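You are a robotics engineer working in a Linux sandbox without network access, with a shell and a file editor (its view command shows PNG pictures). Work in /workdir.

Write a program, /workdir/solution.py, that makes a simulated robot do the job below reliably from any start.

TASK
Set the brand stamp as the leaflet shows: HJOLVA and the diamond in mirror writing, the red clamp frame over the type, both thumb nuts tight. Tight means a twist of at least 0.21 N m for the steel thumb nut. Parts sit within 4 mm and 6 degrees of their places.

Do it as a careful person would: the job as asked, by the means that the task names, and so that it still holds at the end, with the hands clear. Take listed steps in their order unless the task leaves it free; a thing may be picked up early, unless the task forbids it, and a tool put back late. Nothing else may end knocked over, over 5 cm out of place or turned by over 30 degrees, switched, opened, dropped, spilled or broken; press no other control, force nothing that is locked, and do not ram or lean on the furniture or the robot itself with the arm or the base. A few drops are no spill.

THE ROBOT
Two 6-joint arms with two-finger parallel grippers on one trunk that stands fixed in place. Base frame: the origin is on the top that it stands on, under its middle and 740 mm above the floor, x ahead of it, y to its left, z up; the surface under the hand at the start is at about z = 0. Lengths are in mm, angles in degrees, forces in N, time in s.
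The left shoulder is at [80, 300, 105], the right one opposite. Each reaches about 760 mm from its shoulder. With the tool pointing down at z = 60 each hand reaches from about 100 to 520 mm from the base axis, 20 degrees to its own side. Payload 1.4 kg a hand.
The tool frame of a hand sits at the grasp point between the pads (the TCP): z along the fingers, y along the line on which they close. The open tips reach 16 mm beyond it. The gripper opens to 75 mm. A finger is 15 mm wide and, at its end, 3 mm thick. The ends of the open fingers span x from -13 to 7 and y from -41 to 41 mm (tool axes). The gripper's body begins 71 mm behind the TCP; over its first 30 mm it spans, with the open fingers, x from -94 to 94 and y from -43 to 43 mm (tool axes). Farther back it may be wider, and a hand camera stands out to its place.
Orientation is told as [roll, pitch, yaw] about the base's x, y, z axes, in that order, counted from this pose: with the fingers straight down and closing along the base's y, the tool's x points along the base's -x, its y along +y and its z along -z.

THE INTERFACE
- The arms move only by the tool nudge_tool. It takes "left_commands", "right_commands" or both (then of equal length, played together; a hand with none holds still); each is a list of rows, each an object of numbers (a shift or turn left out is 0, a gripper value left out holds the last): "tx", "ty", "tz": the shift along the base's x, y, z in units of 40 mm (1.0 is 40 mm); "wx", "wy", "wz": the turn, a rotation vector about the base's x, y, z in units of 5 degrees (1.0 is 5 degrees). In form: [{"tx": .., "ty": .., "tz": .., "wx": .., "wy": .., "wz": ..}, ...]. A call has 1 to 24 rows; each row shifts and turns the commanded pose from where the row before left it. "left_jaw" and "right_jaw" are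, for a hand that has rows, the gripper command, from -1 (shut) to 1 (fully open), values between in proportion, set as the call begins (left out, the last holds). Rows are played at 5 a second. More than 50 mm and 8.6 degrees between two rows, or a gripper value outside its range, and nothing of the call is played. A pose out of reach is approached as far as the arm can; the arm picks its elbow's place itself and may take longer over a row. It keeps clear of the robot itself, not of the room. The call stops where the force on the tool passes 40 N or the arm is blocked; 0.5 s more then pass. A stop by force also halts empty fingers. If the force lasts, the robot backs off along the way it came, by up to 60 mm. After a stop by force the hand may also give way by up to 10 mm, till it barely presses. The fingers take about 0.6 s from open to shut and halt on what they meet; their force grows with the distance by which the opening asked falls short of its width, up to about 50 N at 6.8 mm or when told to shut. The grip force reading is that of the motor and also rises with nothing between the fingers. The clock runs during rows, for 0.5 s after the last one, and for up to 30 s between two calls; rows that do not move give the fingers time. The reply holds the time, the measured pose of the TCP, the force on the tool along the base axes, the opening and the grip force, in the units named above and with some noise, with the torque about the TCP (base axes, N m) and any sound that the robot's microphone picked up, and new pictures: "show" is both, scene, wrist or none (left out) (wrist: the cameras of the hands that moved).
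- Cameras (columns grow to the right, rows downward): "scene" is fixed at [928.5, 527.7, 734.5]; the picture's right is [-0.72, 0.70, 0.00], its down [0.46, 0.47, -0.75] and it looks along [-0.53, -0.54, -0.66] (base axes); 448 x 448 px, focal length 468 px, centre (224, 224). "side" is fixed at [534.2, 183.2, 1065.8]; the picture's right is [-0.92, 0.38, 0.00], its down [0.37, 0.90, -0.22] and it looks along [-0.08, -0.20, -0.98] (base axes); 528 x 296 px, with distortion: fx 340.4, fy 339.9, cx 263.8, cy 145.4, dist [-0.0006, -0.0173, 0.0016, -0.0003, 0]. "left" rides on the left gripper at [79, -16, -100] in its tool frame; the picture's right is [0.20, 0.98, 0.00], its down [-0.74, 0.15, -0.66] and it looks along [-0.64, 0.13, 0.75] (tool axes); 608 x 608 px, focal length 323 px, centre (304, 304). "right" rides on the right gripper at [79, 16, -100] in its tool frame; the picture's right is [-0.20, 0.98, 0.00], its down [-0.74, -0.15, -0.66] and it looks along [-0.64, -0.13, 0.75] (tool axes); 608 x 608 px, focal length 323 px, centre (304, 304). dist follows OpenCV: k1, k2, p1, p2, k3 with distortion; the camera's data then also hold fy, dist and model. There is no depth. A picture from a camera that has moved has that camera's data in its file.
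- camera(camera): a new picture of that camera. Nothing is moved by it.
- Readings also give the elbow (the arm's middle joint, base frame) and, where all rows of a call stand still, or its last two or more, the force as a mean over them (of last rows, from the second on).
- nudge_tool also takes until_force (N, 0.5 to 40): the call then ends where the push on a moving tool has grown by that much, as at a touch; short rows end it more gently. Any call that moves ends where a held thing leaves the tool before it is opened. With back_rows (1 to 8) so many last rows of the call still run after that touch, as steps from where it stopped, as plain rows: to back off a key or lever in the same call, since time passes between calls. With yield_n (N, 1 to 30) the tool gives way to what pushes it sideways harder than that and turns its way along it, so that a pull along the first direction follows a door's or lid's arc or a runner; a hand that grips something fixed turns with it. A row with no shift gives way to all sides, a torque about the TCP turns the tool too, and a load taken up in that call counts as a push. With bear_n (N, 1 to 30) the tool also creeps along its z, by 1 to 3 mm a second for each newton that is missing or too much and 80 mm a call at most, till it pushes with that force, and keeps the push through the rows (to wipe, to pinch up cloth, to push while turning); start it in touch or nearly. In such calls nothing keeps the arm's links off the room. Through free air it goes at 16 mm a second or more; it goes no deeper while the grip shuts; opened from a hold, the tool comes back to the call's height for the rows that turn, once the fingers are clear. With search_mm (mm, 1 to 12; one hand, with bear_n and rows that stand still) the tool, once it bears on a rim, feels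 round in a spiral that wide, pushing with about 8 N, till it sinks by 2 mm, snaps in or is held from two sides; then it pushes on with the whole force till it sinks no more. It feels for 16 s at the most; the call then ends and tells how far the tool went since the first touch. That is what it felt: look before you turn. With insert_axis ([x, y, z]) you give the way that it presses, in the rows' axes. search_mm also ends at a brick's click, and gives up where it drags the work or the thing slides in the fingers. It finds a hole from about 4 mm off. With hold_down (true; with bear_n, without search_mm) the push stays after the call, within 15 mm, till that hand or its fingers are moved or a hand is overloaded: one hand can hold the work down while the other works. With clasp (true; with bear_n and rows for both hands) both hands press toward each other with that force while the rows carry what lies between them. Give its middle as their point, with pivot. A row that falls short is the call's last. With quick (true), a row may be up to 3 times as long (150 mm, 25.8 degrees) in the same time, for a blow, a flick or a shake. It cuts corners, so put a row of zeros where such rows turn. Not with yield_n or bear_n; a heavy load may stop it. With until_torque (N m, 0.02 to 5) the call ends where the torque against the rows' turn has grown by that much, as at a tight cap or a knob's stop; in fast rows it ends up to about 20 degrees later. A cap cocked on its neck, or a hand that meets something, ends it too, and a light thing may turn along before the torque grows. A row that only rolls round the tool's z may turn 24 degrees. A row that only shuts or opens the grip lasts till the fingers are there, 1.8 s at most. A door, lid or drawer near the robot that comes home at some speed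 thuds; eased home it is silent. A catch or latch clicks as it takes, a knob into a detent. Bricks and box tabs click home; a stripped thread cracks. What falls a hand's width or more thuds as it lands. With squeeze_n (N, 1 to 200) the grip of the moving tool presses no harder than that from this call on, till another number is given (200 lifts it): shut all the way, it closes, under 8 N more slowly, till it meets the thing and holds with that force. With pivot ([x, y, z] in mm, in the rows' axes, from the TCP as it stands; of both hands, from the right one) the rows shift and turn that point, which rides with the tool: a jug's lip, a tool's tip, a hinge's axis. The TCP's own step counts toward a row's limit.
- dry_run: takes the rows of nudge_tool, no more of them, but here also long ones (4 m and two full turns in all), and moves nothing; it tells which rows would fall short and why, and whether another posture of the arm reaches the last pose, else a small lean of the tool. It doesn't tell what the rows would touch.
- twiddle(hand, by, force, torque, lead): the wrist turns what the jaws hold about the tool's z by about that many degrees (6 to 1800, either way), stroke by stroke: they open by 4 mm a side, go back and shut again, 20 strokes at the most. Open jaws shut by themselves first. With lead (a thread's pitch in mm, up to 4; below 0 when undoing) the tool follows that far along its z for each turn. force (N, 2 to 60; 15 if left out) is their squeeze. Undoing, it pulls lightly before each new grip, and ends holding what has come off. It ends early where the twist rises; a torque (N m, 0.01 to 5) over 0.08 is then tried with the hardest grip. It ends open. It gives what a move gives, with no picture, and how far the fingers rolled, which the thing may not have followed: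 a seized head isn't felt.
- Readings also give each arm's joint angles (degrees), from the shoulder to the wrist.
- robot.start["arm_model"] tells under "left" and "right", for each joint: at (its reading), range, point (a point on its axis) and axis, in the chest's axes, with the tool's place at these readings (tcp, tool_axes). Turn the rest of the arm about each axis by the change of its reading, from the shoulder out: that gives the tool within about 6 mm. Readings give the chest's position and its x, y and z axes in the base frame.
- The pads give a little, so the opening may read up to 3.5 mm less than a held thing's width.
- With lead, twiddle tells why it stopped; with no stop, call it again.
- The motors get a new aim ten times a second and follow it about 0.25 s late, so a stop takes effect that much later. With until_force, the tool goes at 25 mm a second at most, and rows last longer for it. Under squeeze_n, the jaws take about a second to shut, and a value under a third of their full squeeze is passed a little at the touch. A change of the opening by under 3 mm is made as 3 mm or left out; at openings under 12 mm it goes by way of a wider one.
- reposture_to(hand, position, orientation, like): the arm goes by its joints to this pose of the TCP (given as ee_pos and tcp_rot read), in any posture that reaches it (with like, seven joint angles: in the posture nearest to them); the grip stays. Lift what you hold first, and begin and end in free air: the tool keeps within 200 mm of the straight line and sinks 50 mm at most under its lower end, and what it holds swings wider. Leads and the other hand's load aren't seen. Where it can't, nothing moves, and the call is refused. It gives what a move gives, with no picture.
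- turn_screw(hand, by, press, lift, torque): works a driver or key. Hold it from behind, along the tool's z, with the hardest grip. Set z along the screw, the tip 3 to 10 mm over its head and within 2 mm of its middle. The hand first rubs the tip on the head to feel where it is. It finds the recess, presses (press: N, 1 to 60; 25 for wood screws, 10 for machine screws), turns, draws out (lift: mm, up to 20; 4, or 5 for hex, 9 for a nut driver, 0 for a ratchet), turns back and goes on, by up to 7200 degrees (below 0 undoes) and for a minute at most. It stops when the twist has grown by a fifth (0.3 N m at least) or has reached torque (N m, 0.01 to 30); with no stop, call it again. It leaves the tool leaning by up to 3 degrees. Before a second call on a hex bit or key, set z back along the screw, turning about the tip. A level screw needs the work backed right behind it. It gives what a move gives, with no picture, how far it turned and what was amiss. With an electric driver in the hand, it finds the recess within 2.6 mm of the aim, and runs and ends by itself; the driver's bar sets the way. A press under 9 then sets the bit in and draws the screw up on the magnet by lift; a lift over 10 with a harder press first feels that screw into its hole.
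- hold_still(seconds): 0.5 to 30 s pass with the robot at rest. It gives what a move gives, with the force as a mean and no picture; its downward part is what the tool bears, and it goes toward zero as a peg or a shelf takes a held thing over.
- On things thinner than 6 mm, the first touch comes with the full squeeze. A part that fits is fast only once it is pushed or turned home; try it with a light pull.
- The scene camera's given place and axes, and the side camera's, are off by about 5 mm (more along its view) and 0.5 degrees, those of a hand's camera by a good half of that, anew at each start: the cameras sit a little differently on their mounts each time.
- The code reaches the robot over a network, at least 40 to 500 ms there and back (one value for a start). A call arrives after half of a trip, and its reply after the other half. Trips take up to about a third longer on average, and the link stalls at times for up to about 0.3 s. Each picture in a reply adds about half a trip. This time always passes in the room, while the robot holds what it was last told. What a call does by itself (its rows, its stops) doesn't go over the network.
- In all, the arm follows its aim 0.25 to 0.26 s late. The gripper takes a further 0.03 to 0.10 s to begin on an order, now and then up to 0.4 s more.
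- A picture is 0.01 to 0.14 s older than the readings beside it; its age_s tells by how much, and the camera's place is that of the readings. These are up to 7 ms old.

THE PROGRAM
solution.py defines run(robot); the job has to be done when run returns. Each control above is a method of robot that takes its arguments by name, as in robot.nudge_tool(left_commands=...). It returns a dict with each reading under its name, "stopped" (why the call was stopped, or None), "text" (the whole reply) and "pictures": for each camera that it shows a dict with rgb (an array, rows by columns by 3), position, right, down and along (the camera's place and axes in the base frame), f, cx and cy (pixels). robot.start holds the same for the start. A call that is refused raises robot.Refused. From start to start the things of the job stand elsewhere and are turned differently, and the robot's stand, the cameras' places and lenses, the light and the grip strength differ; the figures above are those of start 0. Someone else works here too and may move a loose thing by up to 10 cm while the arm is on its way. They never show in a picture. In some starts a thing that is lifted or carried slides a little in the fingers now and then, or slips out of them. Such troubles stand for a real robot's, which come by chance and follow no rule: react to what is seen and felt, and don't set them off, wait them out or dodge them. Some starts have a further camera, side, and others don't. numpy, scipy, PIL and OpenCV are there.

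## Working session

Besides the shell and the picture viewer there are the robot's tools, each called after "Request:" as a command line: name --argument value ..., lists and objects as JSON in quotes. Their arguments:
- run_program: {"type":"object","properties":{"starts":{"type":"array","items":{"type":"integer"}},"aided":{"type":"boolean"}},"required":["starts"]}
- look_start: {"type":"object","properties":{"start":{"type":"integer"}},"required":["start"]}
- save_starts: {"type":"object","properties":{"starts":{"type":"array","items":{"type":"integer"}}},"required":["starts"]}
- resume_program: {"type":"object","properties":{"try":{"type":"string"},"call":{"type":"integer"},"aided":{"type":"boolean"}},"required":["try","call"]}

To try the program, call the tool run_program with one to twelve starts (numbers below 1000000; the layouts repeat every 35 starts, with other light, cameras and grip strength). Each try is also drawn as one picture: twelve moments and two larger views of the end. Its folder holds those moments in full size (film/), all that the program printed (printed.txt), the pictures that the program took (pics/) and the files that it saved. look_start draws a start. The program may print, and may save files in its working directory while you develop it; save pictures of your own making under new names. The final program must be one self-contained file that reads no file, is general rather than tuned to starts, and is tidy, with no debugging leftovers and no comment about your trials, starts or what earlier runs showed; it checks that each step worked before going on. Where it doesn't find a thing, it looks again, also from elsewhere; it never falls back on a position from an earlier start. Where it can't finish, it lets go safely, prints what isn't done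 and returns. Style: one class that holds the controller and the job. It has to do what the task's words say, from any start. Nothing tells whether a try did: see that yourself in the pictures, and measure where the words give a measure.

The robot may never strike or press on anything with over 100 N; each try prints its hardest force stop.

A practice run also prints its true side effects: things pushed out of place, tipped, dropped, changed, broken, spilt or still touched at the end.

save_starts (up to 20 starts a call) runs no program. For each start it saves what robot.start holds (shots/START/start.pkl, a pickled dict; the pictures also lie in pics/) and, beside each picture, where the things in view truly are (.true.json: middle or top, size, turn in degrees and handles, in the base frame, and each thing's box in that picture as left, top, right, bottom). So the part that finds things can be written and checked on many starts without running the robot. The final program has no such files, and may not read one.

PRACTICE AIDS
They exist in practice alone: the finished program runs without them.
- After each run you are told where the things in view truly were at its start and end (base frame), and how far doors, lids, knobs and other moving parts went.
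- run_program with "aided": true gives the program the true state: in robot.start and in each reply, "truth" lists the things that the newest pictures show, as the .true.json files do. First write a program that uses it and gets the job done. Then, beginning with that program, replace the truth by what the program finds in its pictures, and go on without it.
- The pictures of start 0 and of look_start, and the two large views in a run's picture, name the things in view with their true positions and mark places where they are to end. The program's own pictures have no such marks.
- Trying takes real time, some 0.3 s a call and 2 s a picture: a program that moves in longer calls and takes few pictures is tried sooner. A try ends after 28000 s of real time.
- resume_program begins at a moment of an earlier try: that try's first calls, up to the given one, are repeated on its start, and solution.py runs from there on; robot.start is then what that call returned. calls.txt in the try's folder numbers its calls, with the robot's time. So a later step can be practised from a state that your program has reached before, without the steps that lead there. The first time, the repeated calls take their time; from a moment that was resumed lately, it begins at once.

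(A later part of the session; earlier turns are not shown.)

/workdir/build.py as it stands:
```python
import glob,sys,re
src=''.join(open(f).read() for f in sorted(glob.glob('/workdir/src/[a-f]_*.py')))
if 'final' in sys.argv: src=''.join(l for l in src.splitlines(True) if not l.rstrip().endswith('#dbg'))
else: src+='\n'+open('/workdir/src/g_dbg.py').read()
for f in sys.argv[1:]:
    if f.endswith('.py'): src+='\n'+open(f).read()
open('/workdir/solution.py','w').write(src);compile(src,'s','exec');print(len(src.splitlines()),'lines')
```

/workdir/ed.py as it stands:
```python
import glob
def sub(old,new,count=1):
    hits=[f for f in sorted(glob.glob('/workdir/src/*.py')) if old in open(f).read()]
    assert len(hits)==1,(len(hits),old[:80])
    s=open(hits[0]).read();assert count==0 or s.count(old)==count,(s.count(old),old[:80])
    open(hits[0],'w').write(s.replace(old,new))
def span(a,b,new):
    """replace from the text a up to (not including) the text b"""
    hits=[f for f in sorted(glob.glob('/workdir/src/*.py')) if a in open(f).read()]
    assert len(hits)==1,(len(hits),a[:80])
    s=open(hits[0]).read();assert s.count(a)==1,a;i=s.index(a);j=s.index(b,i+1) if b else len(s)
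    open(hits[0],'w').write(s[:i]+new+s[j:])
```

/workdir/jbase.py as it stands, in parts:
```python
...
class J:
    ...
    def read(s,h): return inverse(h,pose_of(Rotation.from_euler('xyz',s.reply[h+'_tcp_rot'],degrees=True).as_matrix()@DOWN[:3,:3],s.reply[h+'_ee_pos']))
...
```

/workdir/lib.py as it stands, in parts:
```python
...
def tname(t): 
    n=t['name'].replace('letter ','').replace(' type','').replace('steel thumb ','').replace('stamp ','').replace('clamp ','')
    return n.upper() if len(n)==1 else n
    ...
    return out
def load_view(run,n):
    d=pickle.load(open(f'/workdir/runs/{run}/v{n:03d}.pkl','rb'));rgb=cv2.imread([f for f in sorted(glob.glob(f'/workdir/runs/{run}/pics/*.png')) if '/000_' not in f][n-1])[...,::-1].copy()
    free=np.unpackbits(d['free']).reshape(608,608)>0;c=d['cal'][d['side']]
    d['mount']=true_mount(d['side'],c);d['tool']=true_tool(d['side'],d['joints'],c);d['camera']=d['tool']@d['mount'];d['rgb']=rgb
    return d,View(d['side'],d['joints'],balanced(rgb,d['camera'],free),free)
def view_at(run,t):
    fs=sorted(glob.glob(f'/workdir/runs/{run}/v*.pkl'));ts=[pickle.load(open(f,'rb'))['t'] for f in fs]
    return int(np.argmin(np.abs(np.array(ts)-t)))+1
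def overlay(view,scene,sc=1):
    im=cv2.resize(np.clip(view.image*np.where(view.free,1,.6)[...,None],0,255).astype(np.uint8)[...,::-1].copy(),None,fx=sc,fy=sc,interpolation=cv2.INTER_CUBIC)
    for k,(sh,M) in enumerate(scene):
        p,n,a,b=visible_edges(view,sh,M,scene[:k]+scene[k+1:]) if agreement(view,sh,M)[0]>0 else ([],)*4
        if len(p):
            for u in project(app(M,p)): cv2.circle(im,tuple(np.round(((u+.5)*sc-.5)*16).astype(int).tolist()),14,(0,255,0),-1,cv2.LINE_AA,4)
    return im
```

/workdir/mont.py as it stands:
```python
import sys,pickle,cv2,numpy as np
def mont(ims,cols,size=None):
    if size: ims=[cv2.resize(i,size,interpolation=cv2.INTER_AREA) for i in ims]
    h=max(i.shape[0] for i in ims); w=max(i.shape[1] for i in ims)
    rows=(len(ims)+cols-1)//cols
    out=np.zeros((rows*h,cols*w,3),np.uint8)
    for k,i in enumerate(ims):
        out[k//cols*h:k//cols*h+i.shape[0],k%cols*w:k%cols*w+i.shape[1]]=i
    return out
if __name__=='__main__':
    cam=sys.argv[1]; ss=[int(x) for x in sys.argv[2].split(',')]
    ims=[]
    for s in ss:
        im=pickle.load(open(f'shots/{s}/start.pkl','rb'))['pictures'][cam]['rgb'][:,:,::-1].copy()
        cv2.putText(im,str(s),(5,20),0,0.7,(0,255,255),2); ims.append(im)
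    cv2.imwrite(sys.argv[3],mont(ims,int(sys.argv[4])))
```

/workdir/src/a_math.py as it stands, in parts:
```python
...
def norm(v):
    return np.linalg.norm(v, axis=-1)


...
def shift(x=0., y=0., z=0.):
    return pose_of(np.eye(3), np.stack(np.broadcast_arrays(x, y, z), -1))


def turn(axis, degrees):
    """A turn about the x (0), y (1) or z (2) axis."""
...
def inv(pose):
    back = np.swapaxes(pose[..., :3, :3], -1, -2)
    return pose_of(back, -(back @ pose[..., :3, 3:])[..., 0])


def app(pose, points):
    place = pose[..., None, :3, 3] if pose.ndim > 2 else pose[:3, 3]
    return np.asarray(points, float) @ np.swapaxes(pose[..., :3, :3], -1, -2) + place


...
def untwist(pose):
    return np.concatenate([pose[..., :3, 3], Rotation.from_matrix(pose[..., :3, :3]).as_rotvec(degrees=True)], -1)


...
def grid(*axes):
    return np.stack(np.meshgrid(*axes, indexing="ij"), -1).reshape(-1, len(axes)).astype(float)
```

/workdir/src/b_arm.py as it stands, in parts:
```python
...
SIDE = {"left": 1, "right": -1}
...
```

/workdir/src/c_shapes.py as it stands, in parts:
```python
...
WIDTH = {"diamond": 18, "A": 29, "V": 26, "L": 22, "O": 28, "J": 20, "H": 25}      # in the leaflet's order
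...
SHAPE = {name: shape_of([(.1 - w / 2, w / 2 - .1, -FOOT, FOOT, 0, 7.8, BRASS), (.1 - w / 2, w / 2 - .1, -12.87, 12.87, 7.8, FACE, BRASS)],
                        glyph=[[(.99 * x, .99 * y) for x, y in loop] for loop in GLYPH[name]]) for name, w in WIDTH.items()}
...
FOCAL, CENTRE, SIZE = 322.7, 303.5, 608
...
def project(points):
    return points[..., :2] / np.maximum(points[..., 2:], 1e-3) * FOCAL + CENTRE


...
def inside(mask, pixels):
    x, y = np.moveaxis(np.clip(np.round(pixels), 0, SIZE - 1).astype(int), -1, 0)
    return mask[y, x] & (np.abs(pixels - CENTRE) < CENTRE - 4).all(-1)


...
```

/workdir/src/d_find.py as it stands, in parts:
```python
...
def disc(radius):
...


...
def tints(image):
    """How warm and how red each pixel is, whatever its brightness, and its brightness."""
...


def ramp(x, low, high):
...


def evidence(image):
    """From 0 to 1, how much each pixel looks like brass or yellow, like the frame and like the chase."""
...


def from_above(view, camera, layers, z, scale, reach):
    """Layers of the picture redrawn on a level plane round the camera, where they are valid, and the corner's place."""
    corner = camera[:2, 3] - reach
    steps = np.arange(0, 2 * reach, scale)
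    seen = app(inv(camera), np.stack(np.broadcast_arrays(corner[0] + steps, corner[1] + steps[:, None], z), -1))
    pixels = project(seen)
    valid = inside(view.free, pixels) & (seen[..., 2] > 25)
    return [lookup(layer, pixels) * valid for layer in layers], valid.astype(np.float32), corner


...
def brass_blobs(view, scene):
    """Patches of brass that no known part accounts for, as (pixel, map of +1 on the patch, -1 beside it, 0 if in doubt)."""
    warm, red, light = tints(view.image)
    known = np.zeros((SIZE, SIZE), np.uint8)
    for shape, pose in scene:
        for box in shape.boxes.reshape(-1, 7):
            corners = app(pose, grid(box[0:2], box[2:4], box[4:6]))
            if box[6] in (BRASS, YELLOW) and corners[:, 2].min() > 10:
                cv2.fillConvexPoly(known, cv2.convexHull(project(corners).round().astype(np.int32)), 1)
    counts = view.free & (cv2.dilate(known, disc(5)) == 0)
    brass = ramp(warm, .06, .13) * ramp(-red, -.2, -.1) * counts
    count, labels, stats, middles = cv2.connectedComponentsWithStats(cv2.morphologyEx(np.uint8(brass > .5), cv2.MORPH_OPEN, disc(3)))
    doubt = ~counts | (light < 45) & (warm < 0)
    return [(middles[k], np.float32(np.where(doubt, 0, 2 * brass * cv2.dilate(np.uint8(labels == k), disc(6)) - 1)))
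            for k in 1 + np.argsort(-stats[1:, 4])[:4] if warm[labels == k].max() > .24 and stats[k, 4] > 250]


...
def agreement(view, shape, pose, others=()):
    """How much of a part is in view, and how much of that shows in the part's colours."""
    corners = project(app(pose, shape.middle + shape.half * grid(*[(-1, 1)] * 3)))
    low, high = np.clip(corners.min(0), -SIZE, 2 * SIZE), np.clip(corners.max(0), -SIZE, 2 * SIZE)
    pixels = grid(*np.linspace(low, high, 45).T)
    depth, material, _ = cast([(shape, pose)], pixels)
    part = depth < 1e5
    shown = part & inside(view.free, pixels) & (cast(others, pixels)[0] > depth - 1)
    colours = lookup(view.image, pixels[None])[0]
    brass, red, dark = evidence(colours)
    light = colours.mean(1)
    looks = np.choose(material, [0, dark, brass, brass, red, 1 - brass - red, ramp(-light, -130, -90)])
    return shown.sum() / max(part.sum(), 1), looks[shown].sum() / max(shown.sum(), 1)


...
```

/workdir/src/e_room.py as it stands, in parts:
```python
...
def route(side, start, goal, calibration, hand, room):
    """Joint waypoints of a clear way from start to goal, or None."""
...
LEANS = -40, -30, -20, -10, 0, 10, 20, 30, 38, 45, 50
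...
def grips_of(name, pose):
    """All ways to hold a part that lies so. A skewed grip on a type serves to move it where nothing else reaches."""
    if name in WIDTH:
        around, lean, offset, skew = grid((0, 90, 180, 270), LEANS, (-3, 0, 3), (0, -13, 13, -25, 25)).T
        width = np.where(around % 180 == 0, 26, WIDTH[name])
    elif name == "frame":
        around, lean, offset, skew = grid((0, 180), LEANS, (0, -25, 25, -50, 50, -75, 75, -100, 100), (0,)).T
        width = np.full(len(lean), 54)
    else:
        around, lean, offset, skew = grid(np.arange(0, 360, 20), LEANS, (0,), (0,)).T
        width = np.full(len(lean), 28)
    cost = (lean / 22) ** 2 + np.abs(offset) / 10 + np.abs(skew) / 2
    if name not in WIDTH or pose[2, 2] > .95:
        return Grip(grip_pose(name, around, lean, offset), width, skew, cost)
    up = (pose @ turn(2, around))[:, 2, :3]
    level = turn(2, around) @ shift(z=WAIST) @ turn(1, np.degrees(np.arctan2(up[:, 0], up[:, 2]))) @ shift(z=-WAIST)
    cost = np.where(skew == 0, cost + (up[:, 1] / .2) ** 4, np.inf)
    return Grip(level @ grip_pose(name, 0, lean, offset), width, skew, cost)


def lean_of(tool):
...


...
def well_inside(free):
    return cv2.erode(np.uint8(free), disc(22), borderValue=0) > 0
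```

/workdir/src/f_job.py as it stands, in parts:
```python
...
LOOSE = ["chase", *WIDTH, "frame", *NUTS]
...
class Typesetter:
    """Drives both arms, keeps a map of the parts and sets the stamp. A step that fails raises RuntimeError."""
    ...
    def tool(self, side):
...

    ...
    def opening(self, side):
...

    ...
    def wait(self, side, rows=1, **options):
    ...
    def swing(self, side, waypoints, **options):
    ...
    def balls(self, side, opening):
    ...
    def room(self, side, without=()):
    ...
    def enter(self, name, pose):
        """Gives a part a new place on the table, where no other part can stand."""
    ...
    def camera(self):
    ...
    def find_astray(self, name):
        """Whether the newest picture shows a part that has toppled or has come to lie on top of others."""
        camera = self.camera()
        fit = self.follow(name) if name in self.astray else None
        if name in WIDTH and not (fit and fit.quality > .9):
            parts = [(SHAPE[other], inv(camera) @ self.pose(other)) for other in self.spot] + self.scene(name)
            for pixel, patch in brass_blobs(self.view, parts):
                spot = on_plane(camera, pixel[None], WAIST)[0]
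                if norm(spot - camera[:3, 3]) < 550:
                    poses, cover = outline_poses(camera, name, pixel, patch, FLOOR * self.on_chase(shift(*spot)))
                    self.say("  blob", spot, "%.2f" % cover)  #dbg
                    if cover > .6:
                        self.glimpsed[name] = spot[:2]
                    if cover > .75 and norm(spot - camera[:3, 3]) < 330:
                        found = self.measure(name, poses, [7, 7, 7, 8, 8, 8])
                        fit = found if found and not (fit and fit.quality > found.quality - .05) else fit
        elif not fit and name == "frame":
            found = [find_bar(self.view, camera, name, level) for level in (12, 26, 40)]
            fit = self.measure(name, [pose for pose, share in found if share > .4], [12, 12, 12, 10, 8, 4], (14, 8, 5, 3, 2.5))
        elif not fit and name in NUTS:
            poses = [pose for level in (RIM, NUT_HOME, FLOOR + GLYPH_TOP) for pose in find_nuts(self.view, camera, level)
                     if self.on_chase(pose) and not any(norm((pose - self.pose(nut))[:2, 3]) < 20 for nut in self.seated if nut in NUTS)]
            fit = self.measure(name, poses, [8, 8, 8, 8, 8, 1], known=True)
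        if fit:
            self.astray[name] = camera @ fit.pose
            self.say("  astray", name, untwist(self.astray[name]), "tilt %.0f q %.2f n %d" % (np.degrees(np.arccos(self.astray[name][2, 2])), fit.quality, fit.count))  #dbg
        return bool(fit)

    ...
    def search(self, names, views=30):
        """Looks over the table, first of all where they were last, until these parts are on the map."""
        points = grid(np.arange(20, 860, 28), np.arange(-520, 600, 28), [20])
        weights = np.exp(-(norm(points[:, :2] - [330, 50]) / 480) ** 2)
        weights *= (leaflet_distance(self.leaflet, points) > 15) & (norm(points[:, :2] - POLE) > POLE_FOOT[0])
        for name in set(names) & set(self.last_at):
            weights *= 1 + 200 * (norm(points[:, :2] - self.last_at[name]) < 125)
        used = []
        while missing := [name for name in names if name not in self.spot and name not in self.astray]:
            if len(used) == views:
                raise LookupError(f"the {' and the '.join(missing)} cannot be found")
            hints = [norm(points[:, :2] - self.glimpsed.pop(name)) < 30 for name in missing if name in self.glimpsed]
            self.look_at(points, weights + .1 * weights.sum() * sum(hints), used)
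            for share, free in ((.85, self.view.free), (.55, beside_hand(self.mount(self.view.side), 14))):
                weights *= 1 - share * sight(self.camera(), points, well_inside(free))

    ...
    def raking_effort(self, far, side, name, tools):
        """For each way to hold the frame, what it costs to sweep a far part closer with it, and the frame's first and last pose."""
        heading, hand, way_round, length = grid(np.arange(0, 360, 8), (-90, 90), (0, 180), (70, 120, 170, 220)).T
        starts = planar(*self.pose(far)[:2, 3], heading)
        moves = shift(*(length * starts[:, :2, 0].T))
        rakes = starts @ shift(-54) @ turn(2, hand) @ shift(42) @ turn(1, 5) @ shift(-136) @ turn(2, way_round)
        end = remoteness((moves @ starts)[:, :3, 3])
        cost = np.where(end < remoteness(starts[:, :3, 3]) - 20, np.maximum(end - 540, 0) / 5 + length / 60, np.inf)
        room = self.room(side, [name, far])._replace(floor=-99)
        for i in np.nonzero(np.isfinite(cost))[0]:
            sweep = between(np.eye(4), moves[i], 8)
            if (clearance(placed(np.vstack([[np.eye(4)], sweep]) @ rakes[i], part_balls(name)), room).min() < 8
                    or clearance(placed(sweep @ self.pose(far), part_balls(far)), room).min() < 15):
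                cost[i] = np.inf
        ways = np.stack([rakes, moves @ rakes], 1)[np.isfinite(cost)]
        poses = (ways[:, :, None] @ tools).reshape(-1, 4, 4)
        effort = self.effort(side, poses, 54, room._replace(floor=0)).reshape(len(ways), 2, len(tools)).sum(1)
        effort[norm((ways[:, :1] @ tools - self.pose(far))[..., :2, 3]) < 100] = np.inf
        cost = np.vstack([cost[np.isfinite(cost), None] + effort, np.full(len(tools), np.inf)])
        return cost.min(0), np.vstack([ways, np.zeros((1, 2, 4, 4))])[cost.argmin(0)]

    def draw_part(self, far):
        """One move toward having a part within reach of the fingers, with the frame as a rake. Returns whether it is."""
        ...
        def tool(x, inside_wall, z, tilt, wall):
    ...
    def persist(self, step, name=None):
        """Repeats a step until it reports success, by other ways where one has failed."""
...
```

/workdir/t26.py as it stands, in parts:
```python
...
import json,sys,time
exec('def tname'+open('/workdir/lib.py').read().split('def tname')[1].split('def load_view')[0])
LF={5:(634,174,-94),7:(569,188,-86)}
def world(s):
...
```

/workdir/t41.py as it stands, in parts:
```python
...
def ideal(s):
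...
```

```bash
cd /workdir && cat > t42.py <<'EOF'
exec(open('/workdir/t41.py').read())
j=ideal(23);j.persist(j.draw_chase)
for n in WIDTH: j.persist(j.bring,n)
use=partial(j.raking_effort,'nut 1');g=grips_of('frame',np.eye(4))
for side in SIDE:
    c,w=use(side,'frame',g.tool)
    for k in np.argsort(c+g.cost)[:5]: print(side,'%.1f'%c[k],g.tool[k][:3,3],'%.0f'%lean_of(g.tool[k]),untwist(w[k,0]),(w[k,1]-w[k,0])[:2,3])
cs=j.choose_spot
def f(*a):
    r=cs(*a);print(r[0],untwist(r[1]));return r
j.choose_spot=f
for i in range(3): j.draw_part('nut 1');print(j.out[-2:])
EOF
export OMP_NUM_THREADS=1 OPENBLAS_NUM_THREADS=1; python3 t42.py 2>&1 | cut -c1-250
```

```text
left 16.1 [-108.4    0.    17.1] 50 [689.7 -33.6  11.9   2.4   4.6 -54. ] [-56.6 -41.1]
left 16.1 [108.4  -0.   17.1] 50 [689.7 -33.6  11.9   5.5  -2.8 125.9] [-56.6 -41.1]
left inf [32.1  0.  18.3] -40 [ 804.8 -170.8   11.9    7.2    0.9 -165.9] [-53.2 213.5]
left inf [ 7.1  0.  18.3] -40 [ 804.8 -170.8   11.9    7.2    0.9 -165.9] [-53.2 213.5]
left inf [57.1  0.  18.3] -40 [ 804.8 -170.8   11.9    7.2    0.9 -165.9] [-53.2 213.5]
right inf [ 7.1  0.  18.3] -40 [ 804.8 -170.8   11.9    7.2    0.9 -165.9] [-53.2 213.5]
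right inf [-17.9   0.   18.3] -40 [ 804.8 -170.8   11.9    7.2    0.9 -165.9] [-53.2 213.5]
right inf [32.1  0.  18.3] -40 [ 804.8 -170.8   11.9    7.2    0.9 -165.9] [-53.2 213.5]
right inf [-42.9   0.   18.3] -40 [ 804.8 -170.8   11.9    7.2    0.9 -165.9] [-53.2 213.5]
right inf [57.1  0.  18.3] -40 [ 804.8 -170.8   11.9    7.2    0.9 -165.9] [-53.2 213.5]
503.89102062230796 [250.   0.   0.   0.   0. 150.]
[('PLAN', 'frame', '57.6', 'left', array([  1.9,  -0. ,  18.5,  15.7,  -0. , 179.3]), np.float64(0.0), np.float64(75.0), False), ('RELAY', 'frame', array([250.,   0.,   0.,   0.,   0., 150.]), '10')]
503.2777873245816 [250.   0.   0.   0.   0. 150.]
[('PLAN', 'frame', '77.2', 'left', array([  1.9,  -0. ,  18.5,  15.7,  -0. , 179.3]), np.float64(0.0), np.float64(75.0), False), ('RELAY', 'frame', array([250.,   0.,   0.,   0.,   0., 150.]), '10')]
503.2777873245816 [250.   0.   0.   0.   0. 150.]
[('PLAN', 'frame', '97.2', 'left', array([  1.9,  -0. ,  18.5,  15.7,  -0. , 179.3]), np.float64(0.0), np.float64(75.0), False), ('RELAY', 'frame', array([250.,   0.,   0.,   0.,   0., 150.]), '10')]
```

```bash
cd /workdir && python3 - <<'EOF'
from ed import *
sub('grid((0, 180), LEANS, (0, -25, 25, -50, 50, -75, 75, -100, 100), (0,)).T','grid((0, 180), LEANS[:-1], (0, -25, 25, -50, 50, -85, 85, -112, 112), (0,)).T')
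sub('grid(np.arange(0, 360, 20), LEANS, (0,), (0,)).T','grid(np.arange(0, 360, 20), LEANS[:-1], (0,), (0,)).T')
sub('starts @ shift(-54) @ turn(2, hand) @ shift(42) @ turn(1, 5) @ shift(-136)','starts @ shift(-52) @ turn(2, hand) @ shift(34) @ turn(1, 4) @ shift(-136)')
sub('grid(np.arange(0, 360, 8), (-90, 90), (0, 180), (70, 120, 170, 220)).T','grid(np.arange(0, 360, 6), (-90, 90), (0, 180), (60, 90, 130, 175, 220)).T')
EOF
python3 build.py; export OMP_NUM_THREADS=1 OPENBLAS_NUM_THREADS=1; python3 t41.py "[23,32]" 2>&1 | cut -c1-330
cat > t43.py <<'EOF'
# fallen-type detection on recorded views
exec(open('/workdir/t41.py').read());exec('def load_view'+open('/workdir/lib.py').read().split('def load_view')[1]);import glob
run,name,t0=sys.argv[1],sys.argv[2],float(sys.argv[3]);ims=[];Typesetter.say=lambda s,*a:print(*a,end=' ')
for n in range(view_at(run,t0),len(glob.glob(f'/workdir/runs/{run}/v*.pkl'))+1)[:int(sys.argv[4])]:
    d,v=load_view(run,n);j=world(2);j.calibration=d['cal'];j.view=v;j.spot={};j.seated=d['seated']
    for k,p in d['poses'].items():
        if k!=name: j.enter(k,p)
    tr=[t for t in d['truth'] if tname(t)==name];t=time.time()
    print('\n',int(d['t']),tr and (tr[0]['centre'],tr[0]['yaw'],tr[0].get('tilt')),end=' ');ok=j.find_astray(name)
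    if ok: print('C',app(j.astray[name],[0,0,18]),end=' ')
    print('%.1fs'%(time.time()-t),end='')
    if tr:
        u=project(app(inv(d['camera']),tr[0]['centre']));im=overlay(v,[(SHAPE[name],inv(d['camera'])@j.astray[name])] if ok else [])
        im=cv2.getRectSubPix(im,(130,130),tuple(np.clip(u,0,608).tolist()));cv2.putText(im,'%d'%d['t'],(2,12),0,.4,(0,0,255),1);ims.append(im)
while len(ims)%10: ims.append(ims[0]*0)
cv2.imwrite('/workdir/v/a.png',np.vstack([np.hstack(ims[i:i+10]) for i in range(0,len(ims),10)]))
EOF
rm -f v/a.png; python3 t43.py 018_start2 J 598 22 | cut -c1-200
```

```text
2142 lines
The stamp is set.
23 d:r(4.7) A:l(11.2)> A:r(4.8) f:l(27.2) 
   RAKE V left [659.3 143.8   9.5   5.   -1.6 143.9] [582.9  38.7] 41> V:r(21.2)> V:r(4.3) L:r(8.8)> L:r(4.3) O:r(4.3) J:r(4.0) H:r(4.3) f:l(59.3)> f:l(34.3) 
   RAKE nut 1 left [683.3 -28.2   9.5   4.4  -2.2 125.9] [634.8 -63.5] 41> f:r(4.6) n1:r(8.2) [r38 88] n2:r(2.9) [r10 176] 22s
The stamp is set.
32 d:r(7.7) A:r(8.8)> A:r(4.4) V:l(10.1)> V:r(4.3) L:l(9.9)> L:r(4.1) f:l(32.9) 
   RAKE O left [718.6 108.3   9.5   4.6  -2.1 131.9] [588.6  -8.7] 41> O:r(18.2) J:r(4.6) H:r(12.2)> H:r(3.7) f:l(49.1) 
   RAKE nut 1 left [747.3 232.8   9.5   5.   -1.6 143.9] [618.   54.8] 41 
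   RAKE nut 1 left [655.   83.6   9.5   4.6  -2.1 131.9] [588.1  23.4] 41> f:r(4.9) n1:r(6.7) [r38 120] n2:r(4.8) [r10 176] 22s

 598 ([208.0, 58.0, 15.0], -95.0, 99) 0.0s
 604 ([208.0, 58.0, 15.0], -95.0, 99)   blob [226.9  56.8  21. ] -6.71 0.0s
 608 ([208.0, 58.0, 15.0], -95.0, 99) 0.0s
 615 ([208.0, 58.0, 15.0], -95.0, 99)   blob [213.1  43.8  21. ] 0.84   no J q 0.62 n 29 [1.  0.8] 0.2s
 620 ([208.0, 58.0, 15.0], -95.0, 99)   blob [ 768.5 -139.4   21. ] 0.49   blob [218.4  42.2  21. ] 0.90 0.1s
 627 ([208.0, 58.0, 15.0], -95.0, 99)   blob [208.   56.7  21. ] 0.94   no J q 1.00 n 30 [0.7 0.1] 0.1s
 634 ([208.0, 58.0, 15.0], -95.0, 99) 0.0s
 643 ([208.0, 58.0, 15.0], -95.0, 99) 0.0s
 648 ([208.0, 58.0, 15.0], -95.0, 99) 0.0s
 653 ([208.0, 58.0, 15.0], -95.0, 99)   blob [227.8 725.7  21. ] 0.51 0.0s
 659 ([208.0, 58.0, 15.0], -95.0, 99) 0.0s
 666 ([208.0, 58.0, 15.0], -95.0, 99)   blob [262.6 -24.4  21. ] 0.24   blob [ 762.4 -200.9   21. ] 0.55   blob [301.9 -77.7  21. ] -1.56 0.1s
 675 ([208.0, 58.0, 15.0], -95.0, 99)   blob [ 197.5 -638.4   21. ] 0.49   blob [ 243.7 -690.9   21. ] 0.58 0.1s
 681 ([208.0, 58.0, 15.0], -95.0, 99)   blob [ 110.9 -651.1   21. ] 0.46 0.0s
 689 ([208.0, 58.0, 15.0], -95.0, 99)   blob [550.  726.2  21. ] 0.57 0.0s
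 695 ([208.0, 58.0, 15.0], -95.0, 99)   blob [322.4 740.6  21. ] 0.41 0.0s
 705 ([208.0, 58.0, 15.0], -95.0, 99) 0.0s
 712 ([208.0, 58.0, 15.0], -95.0, 99)   blob [764.6 454.4  21. ] 0.61 0.0s
 721 ([208.0, 58.0, 15.0], -95.0, 99)   blob [ 875.9 -288.7   21. ] 0.28 0.0s
 728 ([208.0, 58.0, 15.0], -95.0, 99)   blob [ 313.6 -658.2   21. ] 0.39 0.0s
 738 ([208.0, 58.0, 15.0], -95.0, 99)   blob [ 914.4 -106.7   21. ] 0.29   blob [428.5   5.5  21. ] 0.30   blob [ 766.5 -131.6   21. ] 0.59 0.1s
 745 ([208.0, 58.0, 15.0], -95.0, 99) 0.0s
```

View /workdir/v/a.png

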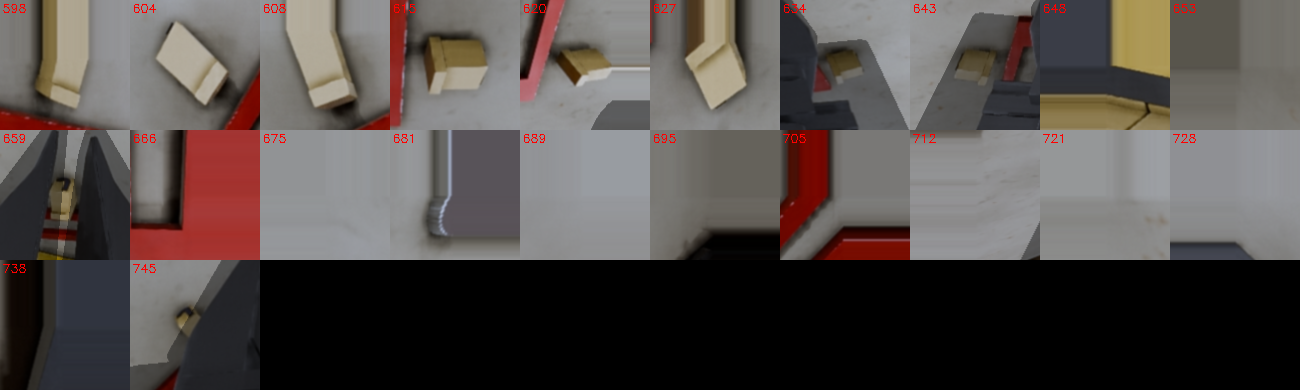

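```bash
cd /workdir && python3 - <<'EOF'
from ed import *
sub('return mask[y, x] & (np.abs(pixels - CENTRE) < CENTRE - 4).all(-1)','return mask[y, x] * (np.abs(pixels - CENTRE) < CENTRE - 4).all(-1)')
sub('''    return cv2.erode(np.uint8(free), disc(22), borderValue=0) > 0''','''    """From 0 to 1, how far each pixel lies from the rim of what the camera sees."""
    return ramp(cv2.distanceTransform(np.pad(np.uint8(free), 1), cv2.DIST_L2, 3)[1:-1, 1:-1], 15, 70)''')
sub('''def from_above(view''','''def brassy(image):
    """From 0 to 1, how much each pixel could be brass, also where that is pale with gloss."""
    warm, red, light = tints(image)
    return np.maximum(ramp(warm, .1, .18), ramp(warm, .025, .06) * ramp(light, 150, 165)) * ramp(-red, -.2, -.1)


def from_above(view''')
sub('''    warm, red, light = tints(view.image)
    known = np.zeros''','''    warm, _, light = tints(view.image)
    known = np.zeros''')
sub('brass = ramp(warm, .06, .13) * ramp(-red, -.2, -.1) * counts','brass = brassy(view.image) * counts')
sub('[:4] if warm[labels == k].max() > .24 and stats[k, 4] > 250]','[:6] if stats[k, 4] > 250]')
sub('''    brass, red, dark = evidence(colours)
    light = colours.mean(1)
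    looks = np.choose(material, [0, dark, brass, brass, red,''','''    brass, red, dark = evidence(colours)
    light = colours.mean(1)
    looks = np.choose(material, [0, dark, brass, brassy(colours), red,''')
sub('''                if norm(spot - camera[:3, 3]) < 550:''','''                if norm(spot - camera[:3, 3]) < 450 and abs(spot[1]) < 600:''')
sub('''                    if cover > .6:
''','''                    if cover > .65:
''')
sub('''            weights *= 1 + 200 * (norm(points[:, :2] - self.last_at[name]) < 125)''','''            weights *= 1 + 200 * np.exp(-(norm(points[:, :2] - self.last_at[name]) / 110) ** 4)''')
EOF
python3 build.py; export OMP_NUM_THREADS=1 OPENBLAS_NUM_THREADS=1;rm -f v/a.png; python3 t43.py 018_start2 J 598 7 | cut -c1-250
cat > x3.py <<'EOF'
# development only: the fingers let go of each listed part once, in mid-carry
DROP=set(LOOSE);_rng=np.random.default_rng(int(__import__('time').time()))
_travel=Typesetter.travel
def _travel2(self,side,goal,opening=None):
    if self.held in DROP and side==self.working:
        DROP.discard(self.held)
        w=route(side,self.goal[side],goal,self.calibration[side],self.balls(side,self.opening(side)),self.room(side))
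        if w is not None:
            self.swing(side,[self.goal[side]+(w[0]-self.goal[side])*_rng.uniform(.1,.7)])
            self.say('DROP',self.held,untwist(self.tool(side))[:3])
            q=self.goal[side]+(w[0]-self.goal[side])*.25
            self.swing(side,[q],opening=min(75,self.opening(side)+14));self.wait(side,2);self.wait(side,4,opening=0)
            raise RuntimeError('dropped on purpose')
    _travel(self,side,goal,opening)
Typesetter.travel=_travel2
EOF
```

```text
2149 lines

 598 ([208.0, 58.0, 15.0], -95.0, 99) 0.0s
 604 ([208.0, 58.0, 15.0], -95.0, 99)   blob [200.6  58.3  21. ] 0.46   blob [221.2  56.3  21. ] -1.65 0.1s
 608 ([208.0, 58.0, 15.0], -95.0, 99)   blob [201.8  57.1  21. ] 0.93   blob [220.8  56.2  21. ] -0.61   astray J [179.1  60.3  19.7 -78.4  80.1 -74.5] tilt 100 q 1.00 n 18 C [196.6  57.7  16.5] 0.1s
 615 ([208.0, 58.0, 15.0], -95.0, 99)   blob [210.2  49.3  21. ] 0.91   astray J [225.4  58.8  15.2  72.8 -79.3 -68. ] tilt 99 q 0.98 n 51 C [207.7  60.3  12.5] 0.1s
 620 ([208.0, 58.0, 15.0], -95.0, 99)   blob [218.1  42.8  21. ] 0.89 0.0s
 627 ([208.0, 58.0, 15.0], -95.0, 99)   blob [205.6  57.7  21. ] 0.95   astray J [225.7  55.3  15.9  71.5 -80.5 -67.8] tilt 99 q 1.00 n 30 C [207.9  57.   13.2] 0.1s
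 634 ([208.0, 58.0, 15.0], -95.0, 99) 0.0s
```

View /workdir/v/a.png

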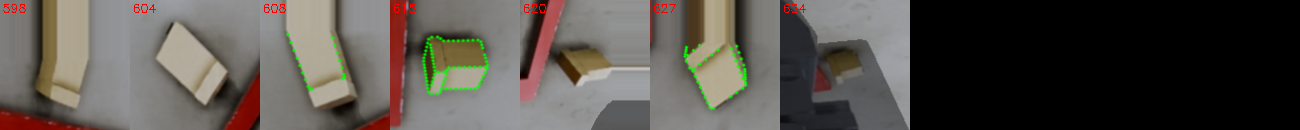

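```bash
cd /workdir && ls && wc -l src/*.py solution.py && cat build.py && cat src/a_math.py src/b_arm.py
```

```text
all.pkl
base.py
build.py
cams.pkl
chasefits.pkl
crop.py
data.py
e1.py
e2.py
e3.py
e4.py
e5.py
e6.py
e7.py
e8.py
ed.py
fit.py
hand.pkl
jbase.py
kin.py
lib.py
m.py
mont.py
p1.py
p2.py
p3.py
p4.py
pics
prep.py
prep2.py
runs
s.py
shots
solution.py
src
src_v1
src_v2
start0
t1.py
t10.py
t11.py
t12.py
t13.py
t14.py
t15.py
t16.py
t16b.py
t2.py
t20.py
t21.py
t22.py
t23.py
t24.py
t25.py
t26.py
t3.py
t30.py
t31.py
t32.py
t33.py
t34.py
t35.py
t36.py
t37.py
t38.py
t39.py
t4.py
t40.py
t41.py
t42.py
t43.py
t5.py
t6.py
t7.py
t8.py
t9.py
tab.py
types.pkl
v
vis.py
x1.py
x2.py
x3.py
    75 src/a_math.py
    99 src/b_arm.py
   252 src/c_shapes.py
   301 src/d_find.py
   215 src/e_room.py
  1172 src/f_job.py
    34 src/g_dbg.py
  2149 solution.py
  4297 total
import glob,sys,re
src=''.join(open(f).read() for f in sorted(glob.glob('/workdir/src/[a-f]_*.py')))
if 'final' in sys.argv: src=''.join(l for l in src.splitlines(True) if not l.rstrip().endswith('#dbg'))
else: src+='\n'+open('/workdir/src/g_dbg.py').read()
for f in sys.argv[1:]:
    if f.endswith('.py'): src+='\n'+open(f).read()
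open('/workdir/solution.py','w').write(src);compile(src,'s','exec');print(len(src.splitlines()),'lines')
from collections import namedtuple
from functools import partial

import cv2
import numpy as np
from scipy.spatial.transform import Rotation


# ---------------------------------------------------------------- poses (4 x 4, mm and degrees)
def norm(v):
    return np.linalg.norm(v, axis=-1)


def unit(v):
    return v / np.maximum(norm(v), 1e-9)[..., None]


def pose_of(rotation, position):
    rotation, position = np.asarray(rotation, float), np.asarray(position, float)
    pose = np.zeros(np.broadcast_shapes(rotation.shape[:-2], position.shape[:-1]) + (4, 4))
    pose[..., :3, :3], pose[..., :3, 3], pose[..., 3, 3] = rotation, position, 1
    return pose


def shift(x=0., y=0., z=0.):
    return pose_of(np.eye(3), np.stack(np.broadcast_arrays(x, y, z), -1))


def turn(axis, degrees):
    """A turn about the x (0), y (1) or z (2) axis."""
    angle = np.radians(np.asarray(degrees, float))
    pose, j, k = np.zeros(angle.shape + (4, 4)), (axis + 1) % 3, (axis + 2) % 3
    pose[..., axis, axis] = pose[..., 3, 3] = 1
    pose[..., j, j] = pose[..., k, k] = np.cos(angle)
    pose[..., k, j], pose[..., j, k] = np.sin(angle), -np.sin(angle)
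    return pose


def planar(x, y, yaw):
    return shift(x, y) @ turn(2, yaw)


def yaw_of(pose):
    return np.degrees(np.arctan2(pose[..., 1, 0], pose[..., 0, 0]))


def inv(pose):
    back = np.swapaxes(pose[..., :3, :3], -1, -2)
    return pose_of(back, -(back @ pose[..., :3, 3:])[..., 0])


def app(pose, points):
    place = pose[..., None, :3, 3] if pose.ndim > 2 else pose[:3, 3]
    return np.asarray(points, float) @ np.swapaxes(pose[..., :3, :3], -1, -2) + place


def twist(step):
    """The pose of a shift and a rotation vector."""
    step = np.asarray(step, float)
    return pose_of(Rotation.from_rotvec(step[..., 3:], degrees=True).as_matrix(), step[..., :3])


def untwist(pose):
    return np.concatenate([pose[..., :3, 3], Rotation.from_matrix(pose[..., :3, :3]).as_rotvec(degrees=True)], -1)


def between(a, b, count):
    """Evenly spaced poses on the straight way from a to b, without a."""
    return a @ twist(np.linspace(0, 1, count + 1)[1:, None] * untwist(inv(a) @ b))


def grid(*axes):
    return np.stack(np.meshgrid(*axes, indexing="ij"), -1).reshape(-1, len(axes)).astype(float)


# ---------------------------------------------------------------- the arms
SIDE = {"left": 1, "right": -1}
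FEET = np.array([(60, 300), (60, -300)])
DOWN = turn(1, 180)
TOOL = shift(166.4, 0, -44) @ turn(1, 90)
MOUNT = {"left": twist([78.8, -16.2, -99.8, -34.357, -27.962, 74.714]),
         "right": twist([78.8, 16.2, -99.8, -29.513, -36.254, 96.824])}
LOW, HIGH = np.array([-115., -35, 4, -88, -88, -118]), np.array([115., 112, 160, 88, 88, 118])
AXES = 2, 1, 1, 1, 2, 0
LINK_MASS = 1.24, .85, .46, .35, .6
LINK_CENTRE = (0, 0, 132), (120, 0, 50), (55, 0, 25), (0, 0, 0), (70, 0, -10)
STIFFNESS = np.radians([80, 80, 80, 10, 10, 10])          # N m a degree
FRICTION = np.array([.36, .3, 1.1, .82, .87, .73])        # degrees by which a joint trails its aim
FRICTION_BY_LOAD = np.array([0, .12, 0, 0, 0, 0])
DROOP = np.array([0, .025, .03, .2, 1, 0])                # degrees a N m that the readings show
BEND = np.array([0, .04, .04, .42, 1.22, .19])            # degrees a N m that they do not show
PLAY = np.array([.18, .06, .02, .04, .06, .08])

# An arm's calibration: joint zeros (6), shift (3) and tilt (2) of its foot, shift (3) and turn (3) of its camera.
CALIBRATION = np.array([0, .35, 0, 0, 0, 0, 0, 0, 0, 0, -.9, 0, 0, 0, 0, 0, 0])
CALIBRATION_SD = np.array([.5, .5, .4, 2, 1.5, 3.5, 12, 12, 6, .35, .4, 2.2, 2.2, 3.5, .2, .2, .2])


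def links(side, q):
    q = np.asarray(q, float)
    frames = [shift(60, 300 * SIDE[side], 105) @ turn(2, q[..., 0])]
    for j, offset in enumerate([(20, 0, 0), (0, 0, 264), (245, 0, 60), (74, 0, 0), (0, 0, 0)], 1):
        frames.append(frames[-1] @ shift(*offset) @ turn(AXES[j], q[..., j] - 90 * (j == 2)))
    return frames


def forward(side, q):
    return links(side, q)[-1] @ TOOL


def inverse(side, pose):
    """Joint angles for a tool pose as the motors read it; NaN out of reach."""
    wrist = pose @ inv(TOOL)
    x, y, z = np.moveaxis(wrist[..., :3, 3] - [60, 300 * SIDE[side], 105], -1, 0)
    q0 = np.degrees(np.arctan2(y, x))
    m = turn(2, -q0) @ wrist
    pitch = np.arctan2(-m[..., 2, 0], m[..., 0, 0])
    out, up = np.hypot(x, y) - 20 - 74 * np.cos(pitch), z + 74 * np.sin(pitch)
    d, upper, fore = np.hypot(out, up), 264, np.hypot(245, 60)
    with np.errstate(invalid="ignore"):
        q1 = np.degrees(np.arctan2(out, up) - np.arccos((d * d + upper ** 2 - fore ** 2) / (2 * d * upper)))
        q2 = np.degrees(np.arccos((d * d - upper ** 2 - fore ** 2) / (2 * upper * fore)) + np.arctan2(60, 245))
    return np.stack([q0, q1, q2, np.degrees(pitch) - q1 - q2 + 90, np.degrees(np.arcsin(np.clip(m[..., 1, 0], -1, 1))),
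                     np.degrees(np.arctan2(-m[..., 1, 2], m[..., 1, 1]))], -1)


def leeway(q):
    """Degrees left to the nearest joint limit or to the stretched elbow."""
    room = np.minimum(np.minimum(q - LOW, HIGH - q).min(-1), (q[..., 2] - 22) / 2)
    return np.nan_to_num(room, nan=-99)


def remoteness(points):
    """How far points lie from the nearer arm's foot."""
    return norm(points[..., None, :2] - FEET).min(-1)


def torques(frames, point, force, joints=6):
    """What a force at a point does to the first joints, in N m."""
    return np.stack([(np.cross(point - f[..., :3, 3], force) * f[..., :3, AXES[j]]).sum(-1) / 1000 * (j < joints)
                     for j, f in enumerate(frames)], -1)


def own_weight(side, q):
    frames = links(side, q)
    return sum(torques(frames, (frames[k] @ shift(*centre))[..., :3, 3], [0, 0, -9.81 * mass], k + 1)
               for k, (mass, centre) in enumerate(zip(LINK_MASS, LINK_CENTRE), 1))


def aim_for_force(side, q, force):
    """How far the aim has to lie beyond the joints for the tool to push with this force."""
    frames = links(side, q)
    return torques(frames, (frames[-1] @ TOOL)[..., :3, 3], force) / STIFFNESS


def rows_through(tools):
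    """The robot's command rows that lead from the first pose through the others."""
    steps = np.c_[np.diff(tools[:, :3, 3], axis=0) / 40, untwist(tools[1:] @ inv(tools[:-1]))[:, 3:] / 5]
    return [dict(zip(("tx", "ty", "tz", "wx", "wy", "wz"), step)) for step in steps.tolist()]


def foot_error(side, calibration):
    foot = shift(60, 300 * SIDE[side])
    return foot @ twist(np.r_[calibration[6:11], 0]) @ inv(foot)


def true_tool(side, q, calibration):
    return foot_error(side, calibration) @ forward(side, q + calibration[:6])


def true_mount(side, calibration):
    return MOUNT[side] @ twist(calibration[11:])
```

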